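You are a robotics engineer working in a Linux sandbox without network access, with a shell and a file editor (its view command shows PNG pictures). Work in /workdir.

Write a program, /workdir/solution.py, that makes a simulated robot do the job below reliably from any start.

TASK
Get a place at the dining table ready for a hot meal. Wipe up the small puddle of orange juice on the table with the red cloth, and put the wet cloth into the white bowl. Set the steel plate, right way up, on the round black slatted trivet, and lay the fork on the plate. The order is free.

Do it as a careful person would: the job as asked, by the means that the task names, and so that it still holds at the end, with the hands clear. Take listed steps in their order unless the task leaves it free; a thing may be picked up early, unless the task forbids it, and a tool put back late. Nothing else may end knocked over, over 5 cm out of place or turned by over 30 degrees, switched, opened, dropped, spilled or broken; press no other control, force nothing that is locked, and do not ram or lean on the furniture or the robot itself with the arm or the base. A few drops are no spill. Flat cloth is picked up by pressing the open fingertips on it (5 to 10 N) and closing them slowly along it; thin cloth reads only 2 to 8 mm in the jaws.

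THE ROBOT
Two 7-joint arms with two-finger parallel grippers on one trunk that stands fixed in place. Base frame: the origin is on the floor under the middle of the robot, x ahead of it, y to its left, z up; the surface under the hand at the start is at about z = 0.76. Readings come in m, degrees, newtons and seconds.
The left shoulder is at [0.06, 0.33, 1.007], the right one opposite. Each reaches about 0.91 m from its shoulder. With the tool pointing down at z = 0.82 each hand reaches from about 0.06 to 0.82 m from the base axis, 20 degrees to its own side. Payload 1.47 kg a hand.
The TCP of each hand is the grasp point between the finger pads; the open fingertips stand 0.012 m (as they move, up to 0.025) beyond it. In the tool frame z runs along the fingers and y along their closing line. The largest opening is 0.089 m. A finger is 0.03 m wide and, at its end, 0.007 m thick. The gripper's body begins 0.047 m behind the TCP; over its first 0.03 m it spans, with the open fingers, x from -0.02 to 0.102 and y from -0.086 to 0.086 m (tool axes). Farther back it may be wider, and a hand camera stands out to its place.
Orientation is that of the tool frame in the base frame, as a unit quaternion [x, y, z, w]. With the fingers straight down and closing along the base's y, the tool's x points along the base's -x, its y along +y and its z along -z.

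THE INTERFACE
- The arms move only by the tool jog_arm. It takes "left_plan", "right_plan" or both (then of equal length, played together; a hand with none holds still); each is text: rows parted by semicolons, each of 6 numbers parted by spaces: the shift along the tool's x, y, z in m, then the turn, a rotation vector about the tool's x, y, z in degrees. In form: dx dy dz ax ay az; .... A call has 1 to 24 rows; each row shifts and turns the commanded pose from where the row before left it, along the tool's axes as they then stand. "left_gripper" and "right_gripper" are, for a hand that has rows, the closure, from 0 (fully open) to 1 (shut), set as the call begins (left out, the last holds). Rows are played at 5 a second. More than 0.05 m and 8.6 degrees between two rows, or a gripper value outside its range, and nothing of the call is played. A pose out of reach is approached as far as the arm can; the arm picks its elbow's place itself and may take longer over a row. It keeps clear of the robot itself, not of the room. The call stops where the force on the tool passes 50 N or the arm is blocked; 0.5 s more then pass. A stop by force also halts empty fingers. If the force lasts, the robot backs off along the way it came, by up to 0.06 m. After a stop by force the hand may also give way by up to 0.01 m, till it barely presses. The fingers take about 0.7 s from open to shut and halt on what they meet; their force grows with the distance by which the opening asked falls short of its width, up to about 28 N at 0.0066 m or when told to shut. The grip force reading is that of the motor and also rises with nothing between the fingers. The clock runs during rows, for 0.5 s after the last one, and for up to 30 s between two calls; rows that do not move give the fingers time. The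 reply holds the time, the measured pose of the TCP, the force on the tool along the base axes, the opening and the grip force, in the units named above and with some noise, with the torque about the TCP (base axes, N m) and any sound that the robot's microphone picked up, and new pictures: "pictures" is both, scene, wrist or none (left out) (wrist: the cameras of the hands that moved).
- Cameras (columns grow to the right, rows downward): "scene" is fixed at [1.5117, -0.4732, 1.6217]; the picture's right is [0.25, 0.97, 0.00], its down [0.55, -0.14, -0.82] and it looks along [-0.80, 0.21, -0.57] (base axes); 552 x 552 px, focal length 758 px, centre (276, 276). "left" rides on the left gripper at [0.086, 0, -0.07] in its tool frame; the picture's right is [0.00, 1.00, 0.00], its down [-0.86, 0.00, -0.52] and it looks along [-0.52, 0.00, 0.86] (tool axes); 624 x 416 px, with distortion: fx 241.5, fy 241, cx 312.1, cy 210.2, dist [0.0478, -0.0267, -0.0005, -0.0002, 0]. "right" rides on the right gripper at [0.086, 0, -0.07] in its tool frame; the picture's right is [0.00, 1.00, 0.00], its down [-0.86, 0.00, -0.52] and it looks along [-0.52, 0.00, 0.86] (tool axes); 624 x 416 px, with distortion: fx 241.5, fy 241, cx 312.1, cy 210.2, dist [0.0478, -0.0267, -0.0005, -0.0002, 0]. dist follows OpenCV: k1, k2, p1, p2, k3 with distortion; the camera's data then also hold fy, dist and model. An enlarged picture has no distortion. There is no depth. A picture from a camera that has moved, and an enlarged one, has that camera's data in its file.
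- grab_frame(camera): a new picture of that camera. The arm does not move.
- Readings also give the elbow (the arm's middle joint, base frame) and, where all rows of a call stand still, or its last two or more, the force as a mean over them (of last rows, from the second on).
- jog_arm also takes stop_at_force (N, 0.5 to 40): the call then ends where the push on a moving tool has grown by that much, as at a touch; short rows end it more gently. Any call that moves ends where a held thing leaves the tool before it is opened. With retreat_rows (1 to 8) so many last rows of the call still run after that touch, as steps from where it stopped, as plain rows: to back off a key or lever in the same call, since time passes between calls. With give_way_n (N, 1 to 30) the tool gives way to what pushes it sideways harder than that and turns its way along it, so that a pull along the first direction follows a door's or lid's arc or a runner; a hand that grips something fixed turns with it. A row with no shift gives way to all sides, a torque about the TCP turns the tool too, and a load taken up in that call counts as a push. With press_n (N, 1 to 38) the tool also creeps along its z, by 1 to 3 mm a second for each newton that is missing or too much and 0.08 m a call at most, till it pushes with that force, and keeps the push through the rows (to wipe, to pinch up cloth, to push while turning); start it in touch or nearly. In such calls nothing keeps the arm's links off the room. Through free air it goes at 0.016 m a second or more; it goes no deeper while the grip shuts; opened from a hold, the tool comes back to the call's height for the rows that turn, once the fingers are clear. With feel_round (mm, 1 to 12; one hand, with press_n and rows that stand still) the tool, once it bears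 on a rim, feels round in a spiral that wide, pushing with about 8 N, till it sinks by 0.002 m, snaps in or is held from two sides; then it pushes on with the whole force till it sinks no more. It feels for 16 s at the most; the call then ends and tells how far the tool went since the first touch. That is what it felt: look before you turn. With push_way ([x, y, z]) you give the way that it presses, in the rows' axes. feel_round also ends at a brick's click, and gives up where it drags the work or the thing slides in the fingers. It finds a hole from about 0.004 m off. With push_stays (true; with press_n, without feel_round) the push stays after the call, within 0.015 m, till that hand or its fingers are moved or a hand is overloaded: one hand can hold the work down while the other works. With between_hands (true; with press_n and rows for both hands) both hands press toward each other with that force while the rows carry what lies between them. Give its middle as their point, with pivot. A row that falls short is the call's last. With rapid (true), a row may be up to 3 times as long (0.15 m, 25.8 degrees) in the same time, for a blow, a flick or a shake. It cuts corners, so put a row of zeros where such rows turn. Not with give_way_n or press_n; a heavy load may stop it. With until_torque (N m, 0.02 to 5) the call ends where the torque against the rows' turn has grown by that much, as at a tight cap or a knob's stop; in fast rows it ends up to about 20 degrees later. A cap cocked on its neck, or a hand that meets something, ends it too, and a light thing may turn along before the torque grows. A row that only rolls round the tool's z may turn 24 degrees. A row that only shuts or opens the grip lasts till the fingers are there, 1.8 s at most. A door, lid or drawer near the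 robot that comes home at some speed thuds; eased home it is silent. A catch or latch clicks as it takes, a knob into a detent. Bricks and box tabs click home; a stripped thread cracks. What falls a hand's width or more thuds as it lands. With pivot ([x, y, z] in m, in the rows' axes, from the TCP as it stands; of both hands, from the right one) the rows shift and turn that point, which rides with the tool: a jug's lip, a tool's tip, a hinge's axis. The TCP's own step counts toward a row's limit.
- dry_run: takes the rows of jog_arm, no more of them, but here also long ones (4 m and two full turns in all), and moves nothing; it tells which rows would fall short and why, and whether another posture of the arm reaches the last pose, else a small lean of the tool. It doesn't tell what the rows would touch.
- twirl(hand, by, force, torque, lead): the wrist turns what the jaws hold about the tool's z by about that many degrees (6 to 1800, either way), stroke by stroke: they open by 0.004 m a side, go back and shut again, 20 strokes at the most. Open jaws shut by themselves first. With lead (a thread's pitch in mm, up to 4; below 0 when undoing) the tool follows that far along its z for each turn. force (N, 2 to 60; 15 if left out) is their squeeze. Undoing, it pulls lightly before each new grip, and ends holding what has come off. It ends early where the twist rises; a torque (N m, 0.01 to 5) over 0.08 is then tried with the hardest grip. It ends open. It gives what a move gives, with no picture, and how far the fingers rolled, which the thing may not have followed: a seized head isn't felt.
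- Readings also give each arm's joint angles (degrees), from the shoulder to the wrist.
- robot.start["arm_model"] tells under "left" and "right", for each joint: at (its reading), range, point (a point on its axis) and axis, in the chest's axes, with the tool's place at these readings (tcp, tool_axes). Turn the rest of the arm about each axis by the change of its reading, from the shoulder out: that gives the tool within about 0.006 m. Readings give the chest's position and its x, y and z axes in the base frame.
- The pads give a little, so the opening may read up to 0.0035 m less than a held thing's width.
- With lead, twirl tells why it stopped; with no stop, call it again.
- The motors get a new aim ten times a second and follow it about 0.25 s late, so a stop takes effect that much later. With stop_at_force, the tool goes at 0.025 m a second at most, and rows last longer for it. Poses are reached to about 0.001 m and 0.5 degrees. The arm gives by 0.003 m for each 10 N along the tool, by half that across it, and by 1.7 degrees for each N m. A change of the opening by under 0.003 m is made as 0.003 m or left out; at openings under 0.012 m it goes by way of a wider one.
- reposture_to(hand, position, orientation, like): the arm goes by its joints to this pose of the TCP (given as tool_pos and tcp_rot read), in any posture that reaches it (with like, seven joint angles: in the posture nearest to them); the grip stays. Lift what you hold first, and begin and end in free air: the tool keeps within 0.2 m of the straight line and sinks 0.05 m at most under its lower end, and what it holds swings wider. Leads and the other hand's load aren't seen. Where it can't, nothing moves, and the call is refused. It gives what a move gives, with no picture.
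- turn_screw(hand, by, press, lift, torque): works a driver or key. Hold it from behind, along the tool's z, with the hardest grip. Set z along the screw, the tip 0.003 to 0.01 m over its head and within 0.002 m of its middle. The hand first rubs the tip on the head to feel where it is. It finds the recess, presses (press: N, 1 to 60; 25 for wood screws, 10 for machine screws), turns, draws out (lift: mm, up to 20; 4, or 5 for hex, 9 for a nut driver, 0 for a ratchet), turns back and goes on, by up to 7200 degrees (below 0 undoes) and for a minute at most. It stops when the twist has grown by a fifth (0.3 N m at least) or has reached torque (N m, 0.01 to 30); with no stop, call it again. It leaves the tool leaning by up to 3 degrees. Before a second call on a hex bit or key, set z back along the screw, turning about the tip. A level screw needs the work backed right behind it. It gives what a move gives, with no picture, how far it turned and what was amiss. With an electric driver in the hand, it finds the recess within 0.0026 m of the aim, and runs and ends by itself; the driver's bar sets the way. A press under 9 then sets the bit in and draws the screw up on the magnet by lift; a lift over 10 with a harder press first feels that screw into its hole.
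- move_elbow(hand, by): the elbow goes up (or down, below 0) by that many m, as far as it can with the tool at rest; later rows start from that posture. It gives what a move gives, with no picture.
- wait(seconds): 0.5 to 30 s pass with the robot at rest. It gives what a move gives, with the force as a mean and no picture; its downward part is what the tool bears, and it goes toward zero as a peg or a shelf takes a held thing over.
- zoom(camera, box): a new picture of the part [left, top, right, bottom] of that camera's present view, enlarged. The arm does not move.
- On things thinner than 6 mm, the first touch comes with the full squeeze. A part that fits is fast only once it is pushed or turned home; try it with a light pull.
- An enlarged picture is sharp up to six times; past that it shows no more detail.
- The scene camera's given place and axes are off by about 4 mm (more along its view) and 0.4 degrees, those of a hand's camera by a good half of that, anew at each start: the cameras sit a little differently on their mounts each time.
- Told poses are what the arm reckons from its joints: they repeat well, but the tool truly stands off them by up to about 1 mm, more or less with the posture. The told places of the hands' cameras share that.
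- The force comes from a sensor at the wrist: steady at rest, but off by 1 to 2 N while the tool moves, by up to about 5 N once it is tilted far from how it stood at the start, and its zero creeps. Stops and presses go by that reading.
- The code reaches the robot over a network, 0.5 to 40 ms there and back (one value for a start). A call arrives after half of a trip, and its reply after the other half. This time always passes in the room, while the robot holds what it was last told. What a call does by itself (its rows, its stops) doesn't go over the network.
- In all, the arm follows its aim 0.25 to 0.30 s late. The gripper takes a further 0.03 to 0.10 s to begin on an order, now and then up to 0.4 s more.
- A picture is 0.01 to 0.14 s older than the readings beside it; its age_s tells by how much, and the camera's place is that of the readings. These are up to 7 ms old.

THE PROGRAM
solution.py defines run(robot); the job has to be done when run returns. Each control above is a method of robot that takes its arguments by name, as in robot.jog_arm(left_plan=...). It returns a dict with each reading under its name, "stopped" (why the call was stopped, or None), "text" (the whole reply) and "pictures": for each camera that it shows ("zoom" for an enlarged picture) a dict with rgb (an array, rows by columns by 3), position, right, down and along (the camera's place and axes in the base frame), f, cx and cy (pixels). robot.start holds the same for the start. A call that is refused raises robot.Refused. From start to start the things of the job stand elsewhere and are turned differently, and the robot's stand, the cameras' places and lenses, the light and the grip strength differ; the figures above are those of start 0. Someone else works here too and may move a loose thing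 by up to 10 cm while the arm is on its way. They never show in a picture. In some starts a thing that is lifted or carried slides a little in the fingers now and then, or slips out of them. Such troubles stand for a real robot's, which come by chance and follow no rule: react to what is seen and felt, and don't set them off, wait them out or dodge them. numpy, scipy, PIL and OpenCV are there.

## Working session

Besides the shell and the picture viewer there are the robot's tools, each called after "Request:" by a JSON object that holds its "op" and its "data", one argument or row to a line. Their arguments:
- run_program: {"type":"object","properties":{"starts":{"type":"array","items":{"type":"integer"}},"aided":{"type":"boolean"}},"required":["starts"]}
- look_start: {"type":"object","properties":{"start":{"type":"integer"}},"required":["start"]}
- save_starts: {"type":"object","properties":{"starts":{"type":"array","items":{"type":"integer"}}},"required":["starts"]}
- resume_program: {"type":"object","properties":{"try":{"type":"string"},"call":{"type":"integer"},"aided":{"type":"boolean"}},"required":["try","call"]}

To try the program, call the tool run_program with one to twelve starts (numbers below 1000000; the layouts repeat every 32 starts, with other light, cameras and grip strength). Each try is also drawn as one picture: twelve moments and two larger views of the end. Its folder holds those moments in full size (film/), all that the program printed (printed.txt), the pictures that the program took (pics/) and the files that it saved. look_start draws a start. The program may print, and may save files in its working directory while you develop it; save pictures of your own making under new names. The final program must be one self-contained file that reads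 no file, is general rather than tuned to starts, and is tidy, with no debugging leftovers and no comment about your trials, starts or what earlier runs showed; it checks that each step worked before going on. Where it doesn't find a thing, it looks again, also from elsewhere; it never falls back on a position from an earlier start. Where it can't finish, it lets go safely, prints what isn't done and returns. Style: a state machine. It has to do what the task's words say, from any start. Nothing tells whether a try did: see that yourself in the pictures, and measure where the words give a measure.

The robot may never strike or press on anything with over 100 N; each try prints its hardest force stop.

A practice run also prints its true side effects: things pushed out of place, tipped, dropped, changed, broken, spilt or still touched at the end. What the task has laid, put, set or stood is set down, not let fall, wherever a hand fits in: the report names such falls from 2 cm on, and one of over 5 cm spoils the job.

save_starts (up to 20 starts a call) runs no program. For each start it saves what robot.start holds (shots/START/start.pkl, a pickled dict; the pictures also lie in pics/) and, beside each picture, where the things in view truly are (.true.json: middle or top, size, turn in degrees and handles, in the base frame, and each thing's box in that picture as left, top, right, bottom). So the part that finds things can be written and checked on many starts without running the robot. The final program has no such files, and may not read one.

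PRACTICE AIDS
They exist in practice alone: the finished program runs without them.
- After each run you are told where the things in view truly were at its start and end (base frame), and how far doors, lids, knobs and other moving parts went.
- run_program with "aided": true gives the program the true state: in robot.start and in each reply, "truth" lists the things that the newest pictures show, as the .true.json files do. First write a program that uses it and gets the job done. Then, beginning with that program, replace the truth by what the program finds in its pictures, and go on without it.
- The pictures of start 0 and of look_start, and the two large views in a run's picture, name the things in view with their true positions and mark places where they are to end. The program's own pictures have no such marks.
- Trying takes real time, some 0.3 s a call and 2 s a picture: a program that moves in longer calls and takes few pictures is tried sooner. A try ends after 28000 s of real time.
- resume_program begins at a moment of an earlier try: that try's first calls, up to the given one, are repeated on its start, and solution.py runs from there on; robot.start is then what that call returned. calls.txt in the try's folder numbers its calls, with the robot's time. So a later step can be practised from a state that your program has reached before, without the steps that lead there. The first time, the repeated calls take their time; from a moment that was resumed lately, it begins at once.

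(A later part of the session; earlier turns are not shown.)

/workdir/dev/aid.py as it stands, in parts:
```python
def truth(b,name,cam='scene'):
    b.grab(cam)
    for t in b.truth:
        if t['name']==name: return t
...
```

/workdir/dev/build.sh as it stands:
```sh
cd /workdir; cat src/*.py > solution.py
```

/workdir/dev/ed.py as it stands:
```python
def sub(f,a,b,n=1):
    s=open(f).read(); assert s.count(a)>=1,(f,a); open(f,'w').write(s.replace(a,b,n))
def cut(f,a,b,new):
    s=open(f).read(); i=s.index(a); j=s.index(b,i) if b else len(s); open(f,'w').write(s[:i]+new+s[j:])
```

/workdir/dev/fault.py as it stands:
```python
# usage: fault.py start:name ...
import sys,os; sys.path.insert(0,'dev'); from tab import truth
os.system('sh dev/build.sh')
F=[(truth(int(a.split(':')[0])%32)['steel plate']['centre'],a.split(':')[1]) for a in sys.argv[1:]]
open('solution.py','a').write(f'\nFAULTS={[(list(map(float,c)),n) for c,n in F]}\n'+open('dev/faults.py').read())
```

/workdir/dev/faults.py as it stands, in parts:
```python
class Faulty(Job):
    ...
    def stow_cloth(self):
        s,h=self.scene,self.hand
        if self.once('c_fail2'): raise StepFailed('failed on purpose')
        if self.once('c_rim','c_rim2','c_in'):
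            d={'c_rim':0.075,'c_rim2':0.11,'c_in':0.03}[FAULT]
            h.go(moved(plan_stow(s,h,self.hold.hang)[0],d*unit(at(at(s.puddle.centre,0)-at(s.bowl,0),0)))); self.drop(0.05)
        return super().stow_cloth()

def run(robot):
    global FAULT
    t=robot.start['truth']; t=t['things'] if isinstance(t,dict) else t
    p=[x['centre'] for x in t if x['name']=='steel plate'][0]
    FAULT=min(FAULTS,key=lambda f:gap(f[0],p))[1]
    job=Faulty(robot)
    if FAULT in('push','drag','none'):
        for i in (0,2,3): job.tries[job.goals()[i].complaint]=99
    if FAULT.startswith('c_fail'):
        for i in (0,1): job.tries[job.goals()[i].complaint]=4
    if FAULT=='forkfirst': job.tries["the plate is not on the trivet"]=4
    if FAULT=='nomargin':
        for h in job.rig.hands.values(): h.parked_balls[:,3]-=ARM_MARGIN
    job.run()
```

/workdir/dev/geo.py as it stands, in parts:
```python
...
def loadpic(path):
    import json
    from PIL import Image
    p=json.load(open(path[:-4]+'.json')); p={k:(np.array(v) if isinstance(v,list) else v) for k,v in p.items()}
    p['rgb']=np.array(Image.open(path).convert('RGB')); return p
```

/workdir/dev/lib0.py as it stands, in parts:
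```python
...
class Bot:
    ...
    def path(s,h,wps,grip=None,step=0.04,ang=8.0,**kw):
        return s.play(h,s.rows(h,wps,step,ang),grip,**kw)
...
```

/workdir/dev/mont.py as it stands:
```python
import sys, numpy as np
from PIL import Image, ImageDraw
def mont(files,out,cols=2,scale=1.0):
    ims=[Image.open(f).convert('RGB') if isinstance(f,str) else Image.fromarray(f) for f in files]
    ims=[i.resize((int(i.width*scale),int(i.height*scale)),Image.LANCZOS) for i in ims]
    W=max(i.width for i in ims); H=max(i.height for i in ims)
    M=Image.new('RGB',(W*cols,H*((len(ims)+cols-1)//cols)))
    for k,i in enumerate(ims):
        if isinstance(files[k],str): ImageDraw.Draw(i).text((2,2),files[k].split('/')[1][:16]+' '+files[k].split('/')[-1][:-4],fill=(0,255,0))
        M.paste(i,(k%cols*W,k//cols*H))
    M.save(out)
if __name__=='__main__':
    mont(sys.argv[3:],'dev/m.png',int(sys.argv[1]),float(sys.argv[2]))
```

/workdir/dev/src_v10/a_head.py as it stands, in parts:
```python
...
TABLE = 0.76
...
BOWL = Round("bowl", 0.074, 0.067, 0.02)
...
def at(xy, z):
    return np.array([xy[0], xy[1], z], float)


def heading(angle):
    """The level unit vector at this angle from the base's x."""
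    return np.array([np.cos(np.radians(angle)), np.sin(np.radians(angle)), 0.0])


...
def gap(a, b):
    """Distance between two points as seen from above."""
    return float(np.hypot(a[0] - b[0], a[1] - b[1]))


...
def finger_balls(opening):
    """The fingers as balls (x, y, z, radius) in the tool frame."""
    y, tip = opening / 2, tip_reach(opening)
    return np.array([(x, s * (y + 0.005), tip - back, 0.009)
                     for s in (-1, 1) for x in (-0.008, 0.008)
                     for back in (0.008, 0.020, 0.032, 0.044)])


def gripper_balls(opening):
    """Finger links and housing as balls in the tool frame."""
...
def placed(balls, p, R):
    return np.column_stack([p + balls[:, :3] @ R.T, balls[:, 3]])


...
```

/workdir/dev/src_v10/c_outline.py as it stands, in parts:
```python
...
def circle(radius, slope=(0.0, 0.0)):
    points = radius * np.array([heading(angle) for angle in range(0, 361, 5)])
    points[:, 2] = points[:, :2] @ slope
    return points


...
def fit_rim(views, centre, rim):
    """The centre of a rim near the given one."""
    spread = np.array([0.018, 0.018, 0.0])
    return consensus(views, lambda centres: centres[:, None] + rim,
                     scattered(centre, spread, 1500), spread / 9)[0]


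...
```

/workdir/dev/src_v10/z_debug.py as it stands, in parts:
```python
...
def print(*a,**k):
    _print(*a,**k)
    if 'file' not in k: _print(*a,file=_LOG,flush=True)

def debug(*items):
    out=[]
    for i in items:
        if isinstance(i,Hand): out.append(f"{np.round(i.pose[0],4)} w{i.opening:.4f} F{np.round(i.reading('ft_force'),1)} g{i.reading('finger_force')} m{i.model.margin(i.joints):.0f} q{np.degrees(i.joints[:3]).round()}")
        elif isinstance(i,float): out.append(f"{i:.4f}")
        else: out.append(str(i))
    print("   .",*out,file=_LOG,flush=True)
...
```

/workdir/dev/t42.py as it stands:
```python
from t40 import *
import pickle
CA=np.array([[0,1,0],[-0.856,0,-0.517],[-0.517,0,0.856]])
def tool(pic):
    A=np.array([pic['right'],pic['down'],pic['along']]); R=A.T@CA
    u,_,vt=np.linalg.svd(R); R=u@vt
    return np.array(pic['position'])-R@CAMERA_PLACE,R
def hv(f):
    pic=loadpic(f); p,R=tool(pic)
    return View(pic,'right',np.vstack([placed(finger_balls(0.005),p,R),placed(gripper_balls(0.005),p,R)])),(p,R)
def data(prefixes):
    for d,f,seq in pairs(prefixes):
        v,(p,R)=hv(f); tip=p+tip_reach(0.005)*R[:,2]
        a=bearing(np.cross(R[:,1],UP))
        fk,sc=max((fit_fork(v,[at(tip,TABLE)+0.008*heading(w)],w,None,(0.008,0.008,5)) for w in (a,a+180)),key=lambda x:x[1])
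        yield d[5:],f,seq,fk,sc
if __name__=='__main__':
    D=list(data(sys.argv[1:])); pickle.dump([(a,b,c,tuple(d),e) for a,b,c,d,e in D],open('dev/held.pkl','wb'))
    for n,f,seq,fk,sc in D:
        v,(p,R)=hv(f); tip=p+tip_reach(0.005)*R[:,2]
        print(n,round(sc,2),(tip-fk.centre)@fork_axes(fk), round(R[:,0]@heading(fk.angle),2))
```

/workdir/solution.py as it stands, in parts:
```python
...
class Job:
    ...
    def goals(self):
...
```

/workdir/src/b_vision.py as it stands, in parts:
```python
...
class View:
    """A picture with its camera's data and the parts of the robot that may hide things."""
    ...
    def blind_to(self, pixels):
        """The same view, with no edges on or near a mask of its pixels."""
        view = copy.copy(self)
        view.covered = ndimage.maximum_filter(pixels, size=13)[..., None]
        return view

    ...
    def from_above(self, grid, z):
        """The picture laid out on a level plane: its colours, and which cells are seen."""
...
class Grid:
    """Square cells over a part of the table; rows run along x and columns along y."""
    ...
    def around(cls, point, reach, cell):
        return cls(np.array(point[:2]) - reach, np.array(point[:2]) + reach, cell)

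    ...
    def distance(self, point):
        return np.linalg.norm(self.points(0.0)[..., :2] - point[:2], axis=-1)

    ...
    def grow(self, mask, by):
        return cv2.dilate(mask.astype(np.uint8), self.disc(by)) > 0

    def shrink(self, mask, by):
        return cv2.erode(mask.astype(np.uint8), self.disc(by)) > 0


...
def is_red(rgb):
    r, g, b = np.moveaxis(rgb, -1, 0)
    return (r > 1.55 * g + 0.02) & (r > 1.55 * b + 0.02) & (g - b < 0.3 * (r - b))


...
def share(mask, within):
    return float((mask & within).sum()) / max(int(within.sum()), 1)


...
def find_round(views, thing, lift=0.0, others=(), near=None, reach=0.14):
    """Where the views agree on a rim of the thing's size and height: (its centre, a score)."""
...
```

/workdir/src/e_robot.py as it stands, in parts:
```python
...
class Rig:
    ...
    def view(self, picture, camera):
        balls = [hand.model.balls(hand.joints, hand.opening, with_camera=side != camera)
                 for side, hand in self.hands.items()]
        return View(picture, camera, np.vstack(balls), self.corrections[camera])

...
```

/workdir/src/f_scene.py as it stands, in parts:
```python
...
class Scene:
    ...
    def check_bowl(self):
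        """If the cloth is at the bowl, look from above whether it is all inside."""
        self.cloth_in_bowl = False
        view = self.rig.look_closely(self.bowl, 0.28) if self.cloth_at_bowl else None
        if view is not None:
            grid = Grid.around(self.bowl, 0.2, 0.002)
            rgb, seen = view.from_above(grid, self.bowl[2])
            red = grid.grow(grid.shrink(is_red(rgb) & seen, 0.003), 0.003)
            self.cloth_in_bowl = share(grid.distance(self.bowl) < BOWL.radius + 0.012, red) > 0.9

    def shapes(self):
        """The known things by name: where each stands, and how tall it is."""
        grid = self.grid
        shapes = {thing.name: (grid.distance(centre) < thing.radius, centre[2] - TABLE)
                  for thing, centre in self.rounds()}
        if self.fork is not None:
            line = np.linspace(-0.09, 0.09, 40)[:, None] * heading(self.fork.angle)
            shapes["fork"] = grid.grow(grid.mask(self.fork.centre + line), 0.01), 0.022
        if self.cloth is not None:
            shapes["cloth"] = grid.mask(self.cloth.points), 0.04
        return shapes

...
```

```bash
cd /workdir && python3 dev/mont.py 2 0.8 runs/054_start413/film.png runs/054_start401/film.png; grep -E "drag|touch|drawn|cost| fork " runs/054_start401/log.txt | cut -c1-200 | head -20
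```

```text
   . plate [ 0.4   -0.085  0.786] trivet [0.375 0.217 0.777] bowl [ 0.651 -0.242  0.827] fork (array([0.816, 0.17 , 0.76 ]), 143) cloth (array([ 0.905, -0.089]), 0.0285) puddle (array([0.712, 0.023]),
   . plate [0.377 0.221 0.803] trivet [0.375 0.219 0.777] bowl [ 0.65  -0.245  0.827] fork (array([0.816, 0.17 , 0.76 ]), 144) cloth (array([ 0.905, -0.089]), 0.0285) puddle (array([0.712, 0.023]), 0.
   . cost 20.4075 0.7674
  52.0 s  drag_fork
   . drag left [0.785 0.201 0.787] [ 0.492 -0.088 -0.866]
   . touch [0.785 0.201 0.787] [0.786 0.2   0.797] w0.0000 F[0.1 0.6 0.6] g22.5 m59 q[10. 48.  0.]
   . drawn [0.699 0.218 0.796] w0.0000 F[ 2.3 -0.6  6.3] g23.1 m68 q[ 9. 35.  0.]
   . plate [0.377 0.22  0.803] trivet [0.375 0.219 0.777] bowl [ 0.65  -0.245  0.827] fork (array([0.728, 0.188, 0.76 ]), 143) cloth (array([ 0.905, -0.089]), 0.0285) puddle (array([0.712, 0.023]), 0.
   . cost 0.4600 0.6789
   . fork Fork(centre=array([0.723, 0.186, 0.76 ]), angle=np.float64(144.4544165875242), pitch=np.float64(0.0), roll=0) left (-0.008, 12, 0, -1)
   . touch [0.723 0.185 0.786] [0.724 0.185 0.787] w0.0348 F[ 0.2 -0.3  0.2] g0.0 m56 q[ 6. 46.  7.]
   . touch [0.723 0.185 0.786] [0.724 0.185 0.788] w0.0180 F[-0.1 -0.1  0.2] g0.0 m56 q[ 6. 46.  7.]
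   . plate [0.378 0.22  0.803] trivet [0.375 0.219 0.777] bowl [ 0.65  -0.245  0.827] fork (array([0.37 , 0.202, 0.789]), 68) cloth (array([ 0.905, -0.089]), 0.0285) puddle (array([0.712, 0.023]), 0.0
   . touch [ 0.865 -0.108  0.782] [ 0.866 -0.108  0.786] w0.0704 F[-0.1  0.8  2.1] g0.6 m21 q[16. 72. -0.]
   . touch [ 0.736 -0.041  0.792] [ 0.737 -0.041  0.798] w0.0117 F[-0.2  0.2  1.9] g27.3 m50 q[20. 50.  4.]
   . plate [0.377 0.22  0.803] trivet [0.375 0.219 0.777] bowl [ 0.653 -0.243  0.827] fork (array([0.366, 0.197, 0.789]), 71) cloth (array([ 0.62 , -0.287]), 0.0168) puddle (array([0.712, 0.023]), 0.0
```

View /workdir/dev/m.png

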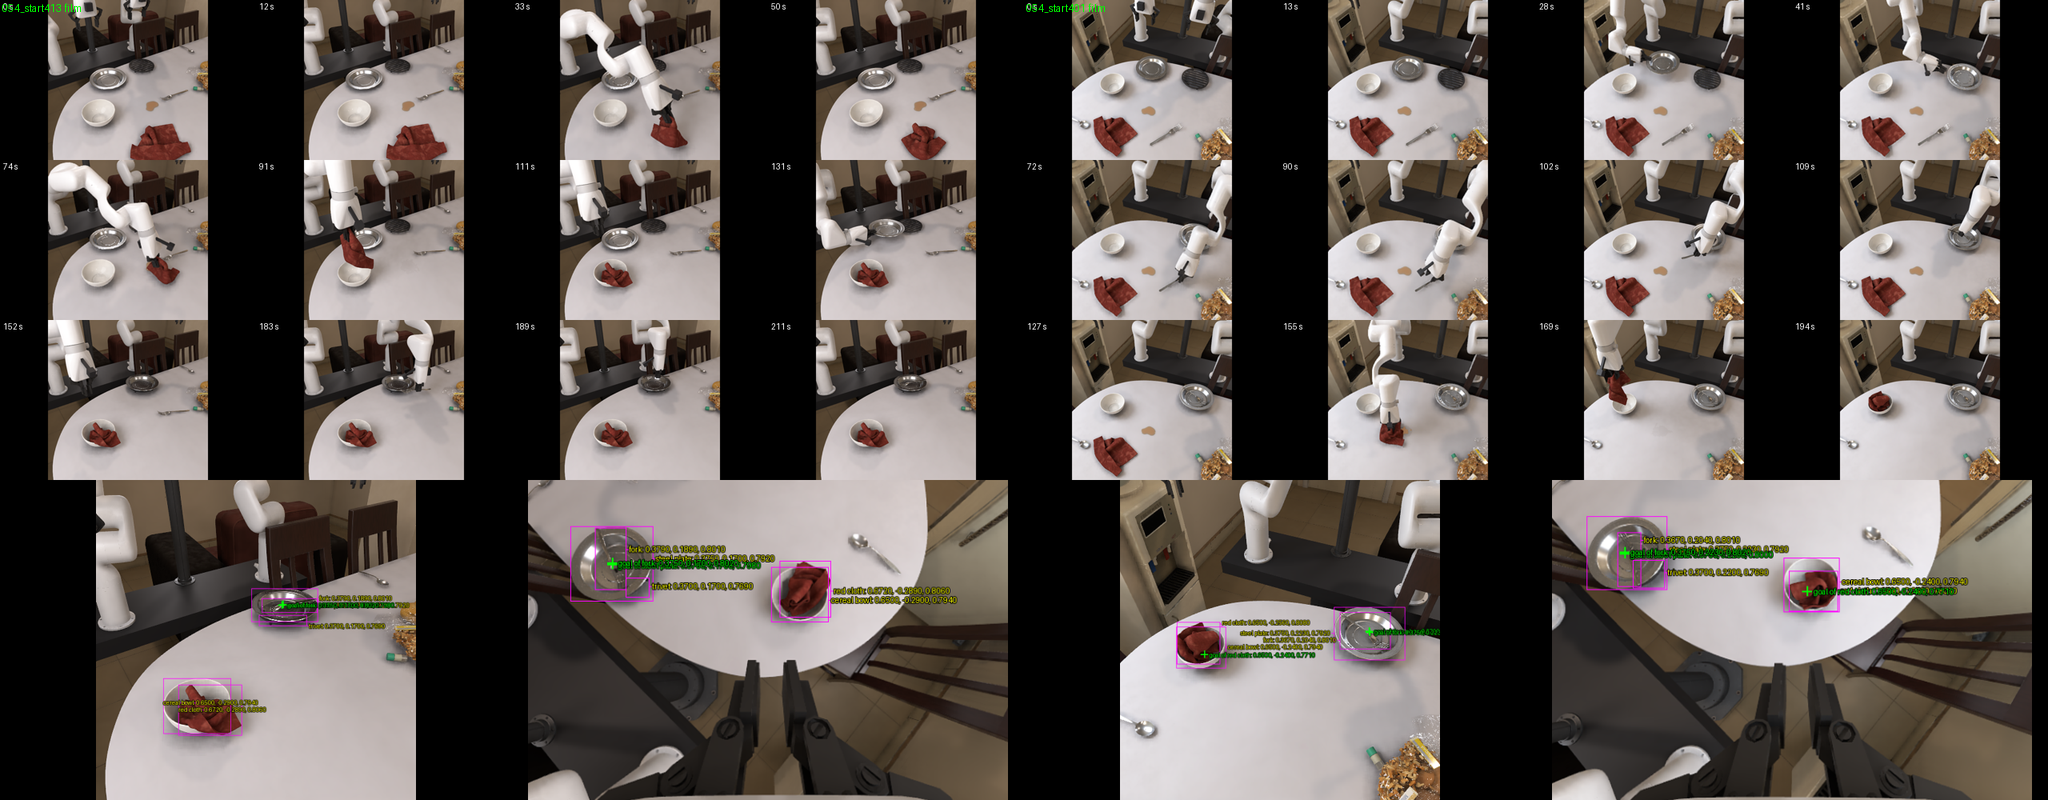

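```bash
cd /workdir && cat dev/t56.py | head -30; cat > dev/t64.py <<'E'
from t42 import *
from multiprocessing import Pool
def one(d):
    fs=sorted(glob.glob(d+'/pics/*.png'),key=lambda f:int(os.path.basename(f).split('_')[0]))
    f=[f for f in fs if f.endswith(('_left.png','_right.png'))][-1]
    b=at(truth(int(d.split('start')[1])%32)['cereal bowl']['centre'],TABLE+BOWL.height)
    pic=loadpic(f); p,R=tool(pic)
    if gap(pic['position'],b)>0.2: return None
    v=View(pic,'right',np.vstack([placed(finger_balls(0.015),p,R),placed(gripper_balls(0.015),p,R)]))
    r,sc=find_round([v],BOWL,near=b,reach=0.12)
    if sc>0.2: b=r
    grid=Grid.around(b,0.2,0.002); rgb,seen=v.from_above(grid,b[2]); red=grid.grow(grid.shrink(is_red(rgb)&seen,0.003),0.003)
    if not red.any(): return None
    D=grid.distance(b)
    return share(D<BOWL.radius+0.012,red),D[red].max(),d,f
if __name__=='__main__':
    ds=[d for p in ('046','047','048','049','050','051','052','053','054') for d in sorted(glob.glob('runs/'+p+'*'))]
    with Pool(2) as P: R=sorted(filter(None,P.map(one,ds)))
    print(len(R)); 
    for r in R[:16]: print(round(r[0],3),round(r[1],3),r[2])
    from PIL import Image
    mont([np.array(Image.open(r[3]).convert('RGB').crop((200,30,424,230))) for r in R[:8]],'dev/m.png',4,1.6)
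E
python3 dev/t64.py
```

```text
from t54 import *
A={r[0]:r[7] for r in pickle.load(open('dev/align.pkl','rb'))}
def one(c):
    n,T,b,t=c; s=S(t); out=[]
    for tr,op,near in ((T[-2],0.008,b+0.07*heading(int(n.split('start')[1])*37%360)),(T[-1],0.015,None)):
        W=views(tr,op)
        if near is not None:
            s.find_bowl(W,near=near); out.append(np.nan if s.bowl is None else gap(s.bowl,b)*1000)
        W[2].axes=W[2].axes@A[n]
        s.find_bowl(W,near=near); out.append(np.nan if s.bowl is None else gap(s.bowl,b)*1000)
    return n,out
if __name__=='__main__':
    with Pool(os.cpu_count()) as p: R=p.map(one,list(cases()))
    E=np.array([r[1] for r in R]); print(len(E))
    for k,name in enumerate(('stow raw','stow aligned','last aligned')):
        print(name,'none',np.isnan(E[:,k]).sum(),np.nanpercentile(E[:,k],[50,90,97,100]).round(1),[(r[0],round(r[1][k])) for r in R if r[1][k]>10])
70
0.905 0.201 runs/050_start406
0.926 0.201 runs/050_start408
0.944 0.096 runs/054_start413
0.974 0.201 runs/052_start418
0.976 0.202 runs/048_start389
0.978 0.201 runs/046_start353
0.981 0.198 runs/048_start386
0.981 0.201 runs/046_start344
0.981 0.197 runs/048_start385
0.981 0.201 runs/049_start392
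0.981 0.202 runs/049_start394
0.982 0.199 runs/049_start395
0.982 0.202 runs/050_start404
0.982 0.198 runs/049_start398
0.983 0.197 runs/047_start378
0.983 0.198 runs/050_start411
```

View /workdir/dev/m.png

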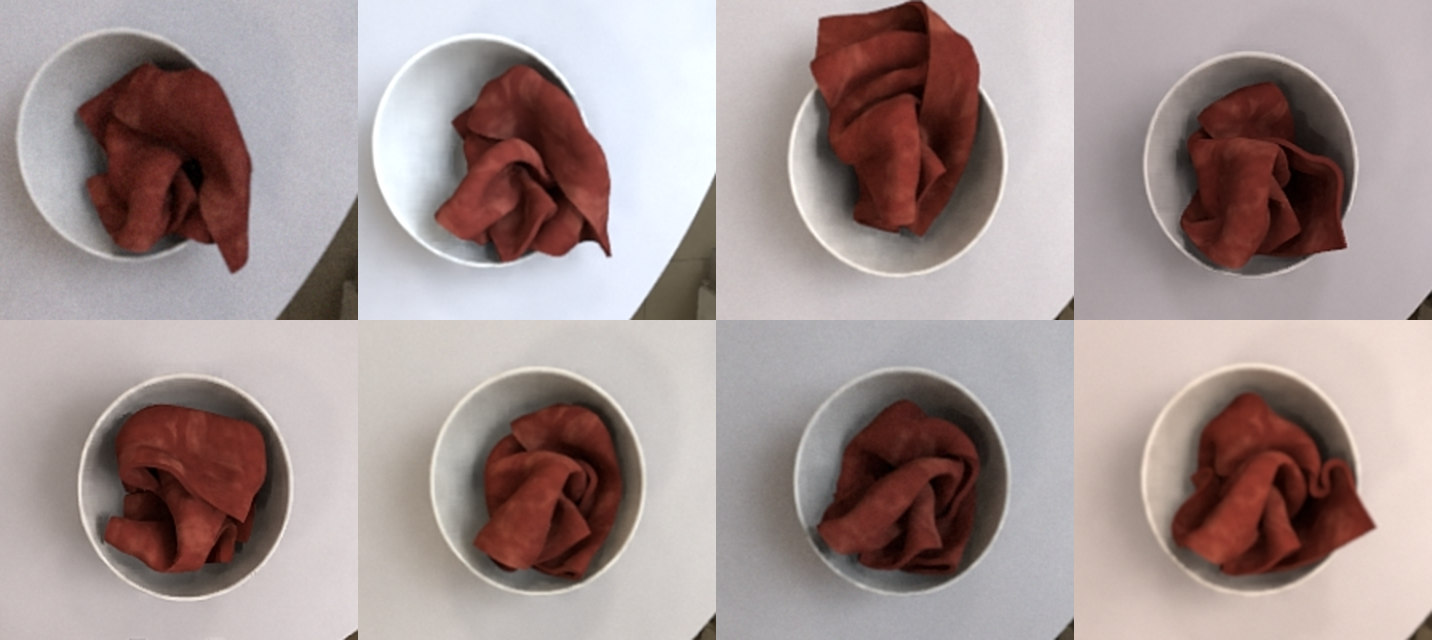

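```bash
cd /workdir && sed -i 's/grid=Grid.around(b,0.2,0.002)/grid=Grid.around(b,0.15,0.002)/; s/for p in (.046.,/for p in ("035","036","037","038","041","042","043","044","046",/' dev/t64.py && python3 dev/t64.py
```

```text
96
0.931 0.113 runs/050_start406
0.944 0.096 runs/054_start413
0.947 0.104 runs/050_start408
0.969 0.198 runs/043_start357
0.978 0.192 runs/042_start352
0.979 0.1 runs/043_start366
0.979 0.092 runs/043_start362
0.981 0.2 runs/048_start389
0.984 0.202 runs/042_start348
0.984 0.097 runs/042_start346
0.986 0.195 runs/048_start382
0.987 0.198 runs/046_start348
0.988 0.095 runs/049_start398
0.989 0.095 runs/044_start346
0.99 0.094 runs/043_start365
0.992 0.094 runs/042_start344
```

View /workdir/dev/m.png

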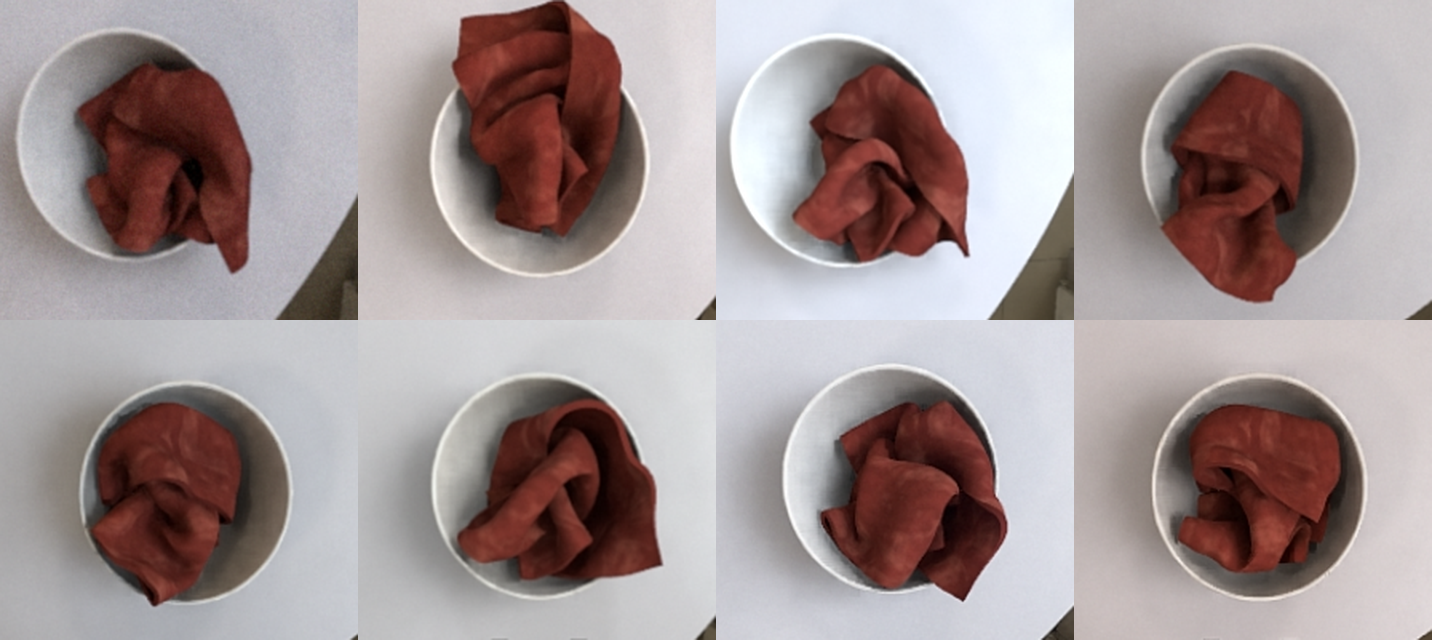

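```bash
cd /workdir && sed -n 1,114p src/c_outline.py
```

```text
# ---------------------------------------------------------------- fitting outlines

def outline_match(view, outlines, blur):
    """For chains of points: how much of each lies along edges, and how much is in view."""
    seen = view.sees(outlines[0])
    seen = (seen[1:] & seen[:-1]) / (len(seen) - 1.0)
    slopes = view.edges(max(0.8, blur / view.pixel_size(outlines[0, 0])))
    pixels = view.project(outlines) - 0.5
    middles = (0.5 * (pixels[:, 1:] + pixels[:, :-1])).astype(np.float32)
    links = np.diff(pixels[..., 0] + 1j * pixels[..., 1], axis=1)
    slope = cv2.remap(slopes, middles[..., 0], middles[..., 1], cv2.INTER_LINEAR)
    slope = (slope[..., 0] + 1j * slope[..., 1]) * np.conj(links) / (np.abs(links) + 1e-9)
    return (-(slope ** 2).real / (np.abs(slope) ** 2 + 0.03 ** 2)) @ seen, seen.sum()


def fit_outline(view, outline, trials, jitter):
    """Starting from trial parameters, those at which `outline` best meets edges, and a score."""
    random = np.random.default_rng(0)
    for blur in (0.0025, 0.0018, 0.0012, 0.0008):
        votes, seen = outline_match(view, outline(trials), blur)
        order = np.argsort(-votes)
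        best, score = trials[order[0]], votes[order[0]] / (0.1 + seen)
        trials = np.repeat(trials[order[:20]], 50, axis=0)
        trials[1:] += jitter * random.normal(size=trials[1:].shape)
        jitter = 0.5 * jitter
    return best, float(score)


def scattered(middle, spread, count):
    """Trial parameters round the middle ones, which come first."""
    offsets = np.random.default_rng(0).uniform(-1, 1, (count - 1, len(middle)))
    return np.vstack([middle, middle + spread * offsets])


def circle(radius, slope=(0.0, 0.0)):
    points = radius * np.array([heading(angle) for angle in range(0, 361, 5)])
    points[:, 2] = points[:, :2] @ slope
    return points


def consensus(views, outline, trials, jitter):
    """The mean of what each view fits, and of its score.

    The cameras disagree by some millimetres, so each is fitted alone.  Clear, near and
    steep views count most.
    """
    fits, weights = [np.r_[trials[0], 0.0]], [1e-6]
    first = outline(trials[:1])[0]
    for view in views:
        seen, ray = view.sees(first).mean(), first.mean(axis=0) - view.position
        if seen > 0.3:
            fits.append(np.r_[fit_outline(view, outline, trials, jitter)])
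            weights.append((fits[-1][-1] * seen * unit(ray)[2] / (0.4 + np.linalg.norm(ray))) ** 2)
    mean = np.average(fits, axis=0, weights=weights)
    return mean[:-1], mean[-1]


def fit_rim(views, centre, rim):
    """The centre of a rim near the given one."""
    spread = np.array([0.018, 0.018, 0.0])
    return consensus(views, lambda centres: centres[:, None] + rim,
                     scattered(centre, spread, 1500), spread / 9)[0]


def fit_camera(view, rims):
    """The small turn of a camera's axes that lays known rims on their edges, and a score."""
    rays = np.vstack(rims) - view.position

    def outlines(swings):
        return view.position + rays + np.cross((swings @ view.axes[:2])[:, None], rays)

    spread = np.radians([1.5, 1.5])
    swing, score = fit_outline(view, outlines, scattered(np.zeros(2), spread, 1500), spread / 12)
    return Rot.from_rotvec(swing @ view.axes[:2]).as_matrix(), score


def settle_plate(views, rough, trivet):
    """The centre and slope of the plate's rim: on the table, on the trivet, or tipped on both."""
    if trivet is None or gap(rough, trivet) > 0.25:
        return at(rough, TABLE + PLATE.height), np.zeros(2)
    grid = Grid.around(rough, 0.06, 0.002)
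    places = grid.points(0.0).reshape(-1, 3)[:, :2]
    toward = trivet[:2] - places
    apart = np.linalg.norm(toward, axis=1) + 1e-6
    tipped = TRIVET.height / (np.maximum(apart, 0.07) - TRIVET.radius + PLATE_FOOT)
    rests = (((apart < 0.11) * TRIVET.height, 0.0 * apart, (apart < 0.11) | (apart > 0.15)),
             (tipped * PLATE_FOOT, tipped, (apart > 0.07) & (apart < 0.17)))
    rim, fits = circle(PLATE.radius), []
    for lift, tilt, possible in rests:
        centres = np.column_stack([places, TABLE + PLATE.height + lift])
        slopes = (tilt / apart)[:, None] * toward
        rims = centres[:, None] + rim + (slopes @ rim[:, :2].T)[..., None] * UP
        votes = [outline_match(view, rims, 0.002)[0].reshape(grid.shape) for view in views]
        total = sum(0.8 * ndimage.maximum_filter(v, size=7) + 0.2 * v for v in votes)
        best = np.argmax(total.ravel() * possible)
        fits.append((total.flat[best] * possible[best], centres[best], slopes[best]))
    return max(fits, key=lambda fit: fit[0])[1:]


def fit_held_plate(views, centre, out):
    """The centre that a held plate would have if it were level, and how far its far side hangs."""
    rim = circle(PLATE.radius)
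    beyond = PLATE.radius - rim @ out

    def outlines(trials):
        tilt = np.radians(trials[:, 3:])[..., None]
        sag = (1 - np.cos(tilt)) * out - np.sin(tilt) * UP
        return trials[:, None, :3] + rim + beyond[:, None] * sag

    trials = scattered(np.r_[centre, 8.0], np.array([0.03, 0.03, 0.003, 20.0]), 8000)
    best, score = consensus(views, outlines, trials, np.array([0.003, 0.003, 0.001, 1.5]))
    return best[:3], best[3], score
```

```bash
cd /workdir && python3 - <<'E'
exec(open('dev/ed.py').read())
f='src/f_scene.py'
cut(f,'''            grid = Grid.around(self.bowl, 0.2, 0.002)''','''    def shapes(self):''','''            centre = fit_rim([view.blind_to(is_red(view.rgb))], self.bowl, circle(BOWL.radius))
            grid = Grid.around(centre, 0.15, 0.002)
            (rgb, seen), radii = view.from_above(grid, centre[2]), grid.distance(centre)
            red = grid.grow(grid.shrink(is_red(rgb) & seen, 0.003), 0.003) & (radii < 0.15)
            debug("inside", centre, share(radii < BOWL.radius + 0.012, red))
            self.cloth_in_bowl = share(radii < BOWL.radius + 0.012, red) > 0.96

''')
E
cat > dev/t64.py <<'E'
from t42 import *
from multiprocessing import Pool
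def one(d):
    fs=sorted(glob.glob(d+'/pics/*.png'),key=lambda f:int(os.path.basename(f).split('_')[0]))
    f=[f for f in fs if f.endswith(('_left.png','_right.png'))][-1]
    b=at(truth(int(d.split('start')[1])%32)['cereal bowl']['centre'],TABLE+BOWL.height)
    pic=loadpic(f); p,R=tool(pic)
    if gap(pic['position'],b)>0.2: return None
    v=View(pic,'right',np.vstack([placed(finger_balls(0.015),p,R),placed(gripper_balls(0.015),p,R)]))
    r,sc=find_round([v],BOWL,near=b,reach=0.12)
    if sc>0.2: b=r
    out=[]
    for a in (0,90,180,270):
        c=fit_rim([v.blind_to(is_red(v.rgb))],b+0.012*heading(a),circle(BOWL.radius))
        grid=Grid.around(c,0.15,0.002); rgb,seen=v.from_above(grid,b[2]); D=grid.distance(c); red=grid.grow(grid.shrink(is_red(rgb)&seen,0.003),0.003)&(D<0.15)
        if not red.any(): return None
        out.append((share(D<BOWL.radius+0.012,red),gap(c,b)))
    return min(out)[0],max(o[1] for o in out),d,f
if __name__=='__main__':
    ds=[d for p in ("035","036","037","038","041","042","043","044",'046','047','048','049','050','051','052','053','054') for d in sorted(glob.glob('runs/'+p+'*'))]
    with Pool(2) as P: R=sorted(filter(None,P.map(one,ds)))
    print(len(R),'worst rim fit',max(r[1] for r in R)); 
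    for r in R[:12]: print(round(r[0],3),round(r[1],3),r[2])
E
time python3 dev/t64.py
```

```text
96 worst rim fit 0.016714836239906845
0.925 0.002 runs/054_start413
0.942 0.002 runs/050_start406
0.963 0.002 runs/050_start408
0.972 0.002 runs/043_start357
0.982 0.003 runs/043_start366
0.984 0.001 runs/042_start346
0.986 0.002 runs/049_start398
0.991 0.006 runs/043_start362
0.992 0.002 runs/044_start346
0.993 0.002 runs/043_start365
0.993 0.004 runs/043_start361
0.993 0.001 runs/042_start344
real	0m17.629s
user	0m27.114s
sys	0m6.098s
```

```bash
cd /workdir && python3 - <<'E'
exec(open('dev/ed.py').read())
F='dev/faults.py'
sub(F,"if FAULT.startswith('c_fail'):","if FAULT.startswith('c_'):")
sub(F,"d={'c_rim':0.075,'c_rim2':0.11,'c_in':0.03}[FAULT]","d={'c_rim':0.06,'c_rim2':0.085,'c_in':0.045}[FAULT]")
sub(F,"for i in (0,1): job.tries[job.goals()[i].complaint]=4","for i in (0,1): job.tries[job.goals()[i].complaint]=99")
E
python3 dev/fault.py 413:c_fail 388:c_rim 402:c_in 386:push 415:push 395:c_rim2 393:push; grep -n "FAULTS=" solution.py
```

```text
1930:FAULTS=[([0.39, -0.106, 0.774], 'c_fail'), ([0.388, -0.158, 0.774], 'c_rim'), ([0.33, -0.158, 0.774], 'c_in'), ([0.426, -0.07, 0.774], 'push'), ([0.412, -0.254, 0.774], 'push'), ([0.393, -0.115, 0.774], 'c_rim2'), ([0.404, -0.174, 0.774], 'push')]
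```

Request:
{"op": "run_program", "data": {
  "starts": [413,388,402,395,386,415,393],
  "aided": true
}}

```text
start 413: the program ran to its end; ended at 153 s after 127 calls; force stops 0; side effects: none; picture: runs/055_start413/film.png
truly, at the start (base frame, m): red cloth middle [0.908, -0.151, 0.773], its own corners [[0.857, -0.02, 0.763], [0.831, -0.169, 0.766], [0.851, -0.242, 0.783], [0.966, -0.049, 0.781]], 51% lying open; cereal bowl middle [0.65, -0.29, 0.794], turned -90.0 degrees; steel plate middle [0.39, -0.106, 0.774], turned 72.0 degrees; trivet middle [0.37, 0.17, 0.769], turned -90.0 degrees; fork middle [0.72, 0.139, 0.771], turned -95.0 degrees
truly, at the end (base frame, m): red cloth middle [0.66, -0.291, 0.805], its own corners [[0.618, -0.292, 0.771], [0.608, -0.285, 0.819], [0.608, -0.32, 0.807], [0.649, -0.256, 0.773]], 15% lying open; cereal bowl middle [0.65, -0.29, 0.794], turned -90.0 degrees; steel plate middle [0.39, -0.106, 0.774], turned 72.0 degrees; trivet middle [0.37, 0.17, 0.769], turned -90.0 degrees; fork middle [0.703, 0.151, 0.771], turned -109.0 degrees
   0.0 s  begin
   7.4 s  survey
   7.4 s  take_cloth
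  32.3 s  wipe
   FAULT c_fail
          failed on purpose
  32.3 s  put_cloth_back
  38.3 s  release_cloth
  42.5 s  survey
  47.9 s  take_cloth
  71.0 s  wipe
  89.5 s  stow_cloth
  95.7 s  release_cloth
  99.1 s  survey
 109.6 s  take_cloth
 126.0 s  stow_cloth
 132.0 s  release_cloth
 136.0 s  survey
 147.8 s  finish
Not done: the plate is not on the trivet; the fork is not on the plate.

start 388: the program ran to its end; ended at 148 s after 125 calls; force stops 0; side effects: none; picture: runs/055_start388/film.png
truly, at the start (base frame, m): red cloth middle [0.908, -0.151, 0.773], its own corners [[0.857, -0.02, 0.763], [0.831, -0.169, 0.766], [0.851, -0.243, 0.783], [0.966, -0.049, 0.781]], 51% lying open; cereal bowl middle [0.65, -0.29, 0.794], turned -90.0 degrees; steel plate middle [0.388, -0.158, 0.774], turned -5.0 degrees; trivet middle [0.37, 0.17, 0.769], turned -90.0 degrees; fork middle [0.594, 0.058, 0.771], turned 178.0 degrees
truly, at the end (base frame, m): red cloth middle [0.662, -0.28, 0.805], its own corners [[0.597, -0.254, 0.8], [0.619, -0.332, 0.811], [0.644, -0.327, 0.79], [0.631, -0.241, 0.78]], 15% lying open; cereal bowl middle [0.65, -0.278, 0.794], turned -92.0 degrees; steel plate middle [0.388, -0.158, 0.774], turned -5.0 degrees; trivet middle [0.37, 0.17, 0.769], turned -90.0 degrees; fork middle [0.594, 0.058, 0.771], turned 178.0 degrees
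   0.0 s  begin
   7.3 s  survey
   7.3 s  take_cloth
  31.2 s  wipe
  49.5 s  stow_cloth
   FAULT c_rim
          dropped on purpose
  52.9 s  let_go
  56.3 s  survey
  65.4 s  take_cloth
  84.6 s  stow_cloth
  92.0 s  release_cloth
  96.0 s  survey
 105.9 s  take_cloth
 124.2 s  stow_cloth
 130.4 s  release_cloth
 133.8 s  survey
 144.2 s  finish
Not done: the plate is not on the trivet; the fork is not on the plate.

start 402: the program ran to its end; ended at 141 s after 124 calls; force stops 0; side effects: none; picture: runs/055_start402/film.png
truly, at the start (base frame, m): red cloth middle [0.677, -0.537, 0.773], its own corners [[0.733, -0.408, 0.763], [0.609, -0.495, 0.766], [0.572, -0.561, 0.783], [0.79, -0.505, 0.781]], 51% lying open; cereal bowl middle [0.396, -0.453, 0.794], turned -135.0 degrees; steel plate middle [0.33, -0.158, 0.774], turned -113.0 degrees; trivet middle [0.523, 0.071, 0.769], turned -135.0 degrees; fork middle [0.573, -0.17, 0.771], turned 76.0 degrees; spoon middle [0.531, -0.708, 0.768], turned 45.0 degrees
truly, at the end (base frame, m): red cloth middle [0.405, -0.452, 0.802], its own corners [[0.411, -0.433, 0.771], [0.385, -0.45, 0.779], [0.351, -0.457, 0.783], [0.421, -0.44, 0.77]], 18% lying open; cereal bowl middle [0.396, -0.452, 0.794], turned -135.0 degrees; steel plate middle [0.33, -0.158, 0.774], turned -113.0 degrees; trivet middle [0.523, 0.071, 0.769], turned -135.0 degrees; fork middle [0.573, -0.17, 0.771], turned 76.0 degrees
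   0.0 s  begin
   9.2 s  survey
   9.2 s  take_cloth
  31.8 s  wipe
  49.7 s  stow_cloth
   FAULT c_in
          dropped on purpose
  53.4 s  let_go
  56.1 s  survey
  65.0 s  take_cloth
  80.2 s  stow_cloth
  86.5 s  release_cloth
  89.8 s  survey
 100.8 s  take_cloth
 115.8 s  stow_cloth
 122.6 s  release_cloth
 126.0 s  survey
 137.0 s  finish
Not done: the plate is not on the trivet; the fork is not on the plate.

start 395: the program ran to its end; ended at 210 s after 215 calls; force stops 0; side effects: none; picture: runs/055_start395/film.png
truly, at the start (base frame, m): red cloth middle [0.908, -0.101, 0.773], its own corners [[0.857, 0.03, 0.763], [0.831, -0.119, 0.766], [0.851, -0.193, 0.783], [0.966, 0.001, 0.781]], 51% lying open; cereal bowl middle [0.65, -0.24, 0.794], turned -90.0 degrees; steel plate middle [0.393, -0.115, 0.774], turned 81.0 degrees; trivet middle [0.37, 0.22, 0.769], turned -90.0 degrees; fork middle [0.59, 0.141, 0.771], turned -172.0 degrees
truly, at the end (base frame, m): red cloth middle [0.67, -0.152, 0.774], its own corners [[0.579, -0.173, 0.765], [0.554, -0.199, 0.763], [0.629, -0.058, 0.77], [0.722, -0.092, 0.763]], 40% lying open; cereal bowl middle [0.676, -0.239, 0.798], turned -66.0 degrees; steel plate middle [0.393, -0.115, 0.774], turned 81.0 degrees; trivet middle [0.37, 0.22, 0.769], turned -90.0 degrees; fork middle [0.589, 0.143, 0.771], turned -170.0 degrees
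   0.0 s  begin
   7.2 s  survey
   7.2 s  take_cloth
  28.0 s  wipe
  45.1 s  stow_cloth
   FAULT c_rim2
          dropped on purpose
  48.1 s  let_go
  50.8 s  survey
  60.3 s  take_cloth
  87.3 s  stow_cloth
          the bowl is no longer where it was
  89.9 s  put_cloth_back
  95.7 s  release_cloth
  98.8 s  survey
 110.0 s  take_cloth
          there is no clear way to take the cloth
 111.5 s  let_go
 114.5 s  survey
 123.5 s  take_cloth
          there is no clear way to take the cloth
 124.7 s  let_go
 127.6 s  survey
 137.4 s  take_cloth
          there is no clear way to take the cloth
 138.7 s  let_go
 141.6 s  survey
 150.4 s  take_cloth
          there is no clear way to take the cloth
 151.7 s  let_go
 154.6 s  survey
 164.3 s  take_cloth
          there is no clear way to take the cloth
 165.6 s  let_go
 168.5 s  survey
 177.4 s  take_cloth
          there is no clear way to take the cloth
 178.7 s  let_go
 181.6 s  survey
 192.3 s  take_cloth
          there is no clear way to take the cloth
 193.5 s  let_go
 196.4 s  survey
 205.4 s  finish
Not done: the plate is not on the trivet; the fork is not on the plate; the cloth is not in the bowl.

start 386: the program ran to its end; ended at 60 s after 53 calls; force stops 0; side effects: none; picture: runs/055_start386/film.png
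truly, at the start (base frame, m): red cloth middle [0.908, -0.151, 0.773], its own corners [[0.857, -0.02, 0.763], [0.831, -0.169, 0.766], [0.851, -0.243, 0.783], [0.966, -0.049, 0.781]], 51% lying open; cereal bowl middle [0.65, -0.29, 0.794], turned -90.0 degrees; steel plate middle [0.426, -0.07, 0.774], turned 174.0 degrees; trivet middle [0.37, 0.17, 0.769], turned -90.0 degrees; fork middle [0.766, 0.142, 0.771], turned -125.0 degrees
truly, at the end (base frame, m): red cloth middle [0.908, -0.151, 0.773], its own corners [[0.857, -0.02, 0.763], [0.831, -0.169, 0.766], [0.851, -0.243, 0.783], [0.966, -0.049, 0.781]], 51% lying open; cereal bowl middle [0.65, -0.29, 0.794], turned -90.0 degrees; steel plate middle [0.426, -0.07, 0.774], turned 174.0 degrees; trivet middle [0.37, 0.17, 0.769], turned -90.0 degrees; fork middle [0.673, 0.146, 0.771], turned -95.0 degrees
   0.0 s  begin
   7.3 s  survey
   7.3 s  take_fork
   FAULT push
  27.2 s  survey
  32.8 s  take_fork
  38.5 s  drag_fork
  52.4 s  survey
  57.8 s  finish
Not done: the plate is not on the trivet; the fork is not on the plate; the puddle is not wiped up; the cloth is not in the bowl.

start 415: the program ran to its end; ended at 77 s after 60 calls; force stops 0; side effects: none; picture: runs/055_start415/film.png
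truly, at the start (base frame, m): red cloth middle [0.908, -0.201, 0.773], its own corners [[0.857, -0.07, 0.763], [0.831, -0.219, 0.766], [0.851, -0.293, 0.783], [0.966, -0.099, 0.781]], 51% lying open; cereal bowl middle [0.65, -0.34, 0.794], turned -90.0 degrees; steel plate middle [0.412, -0.254, 0.774], turned -72.0 degrees; trivet middle [0.37, 0.12, 0.769], turned -90.0 degrees; fork middle [0.775, 0.055, 0.771], turned -150.0 degrees
truly, at the end (base frame, m): red cloth middle [0.908, -0.201, 0.773], its own corners [[0.857, -0.07, 0.763], [0.831, -0.219, 0.766], [0.851, -0.293, 0.783], [0.966, -0.099, 0.781]], 51% lying open; cereal bowl middle [0.65, -0.34, 0.794], turned -90.0 degrees; steel plate middle [0.412, -0.254, 0.774], turned -72.0 degrees; trivet middle [0.37, 0.12, 0.769], turned -90.0 degrees; fork middle [0.725, 0.025, 0.771], turned -149.0 degrees
   0.0 s  begin
   7.7 s  survey
   7.7 s  take_fork
   FAULT push
  34.9 s  survey
  40.2 s  take_fork
  47.7 s  drag_fork
  68.8 s  survey
  75.0 s  finish
Not done: the plate is not on the trivet; the fork is not on the plate; the puddle is not wiped up; the cloth is not in the bowl.

start 393: the program ran to its end; ended at 60 s after 52 calls; force stops 0; side effects: none; picture: runs/055_start393/film.png
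truly, at the start (base frame, m): red cloth middle [0.908, -0.151, 0.773], its own corners [[0.857, -0.02, 0.763], [0.831, -0.169, 0.766], [0.851, -0.243, 0.783], [0.966, -0.049, 0.781]], 51% lying open; cereal bowl middle [0.65, -0.29, 0.794], turned -90.0 degrees; steel plate middle [0.404, -0.174, 0.774], turned -13.0 degrees; trivet middle [0.37, 0.17, 0.769], turned -90.0 degrees; fork middle [0.764, 0.106, 0.771], turned -24.0 degrees
truly, at the end (base frame, m): red cloth middle [0.908, -0.151, 0.773], its own corners [[0.857, -0.02, 0.763], [0.831, -0.169, 0.766], [0.851, -0.243, 0.783], [0.966, -0.049, 0.781]], 51% lying open; cereal bowl middle [0.65, -0.29, 0.794], turned -90.0 degrees; steel plate middle [0.404, -0.174, 0.774], turned -13.0 degrees; trivet middle [0.37, 0.17, 0.769], turned -90.0 degrees; fork middle [0.721, 0.119, 0.771], turned -23.0 degrees
   0.0 s  begin
   7.5 s  survey
   7.5 s  take_fork
   FAULT push
  27.6 s  survey
  33.4 s  take_fork
  39.6 s  drag_fork
  52.6 s  survey
  57.6 s  finish
Not done: the plate is not on the trivet; the fork is not on the plate; the puddle is not wiped up; the cloth is not in the bowl.
```

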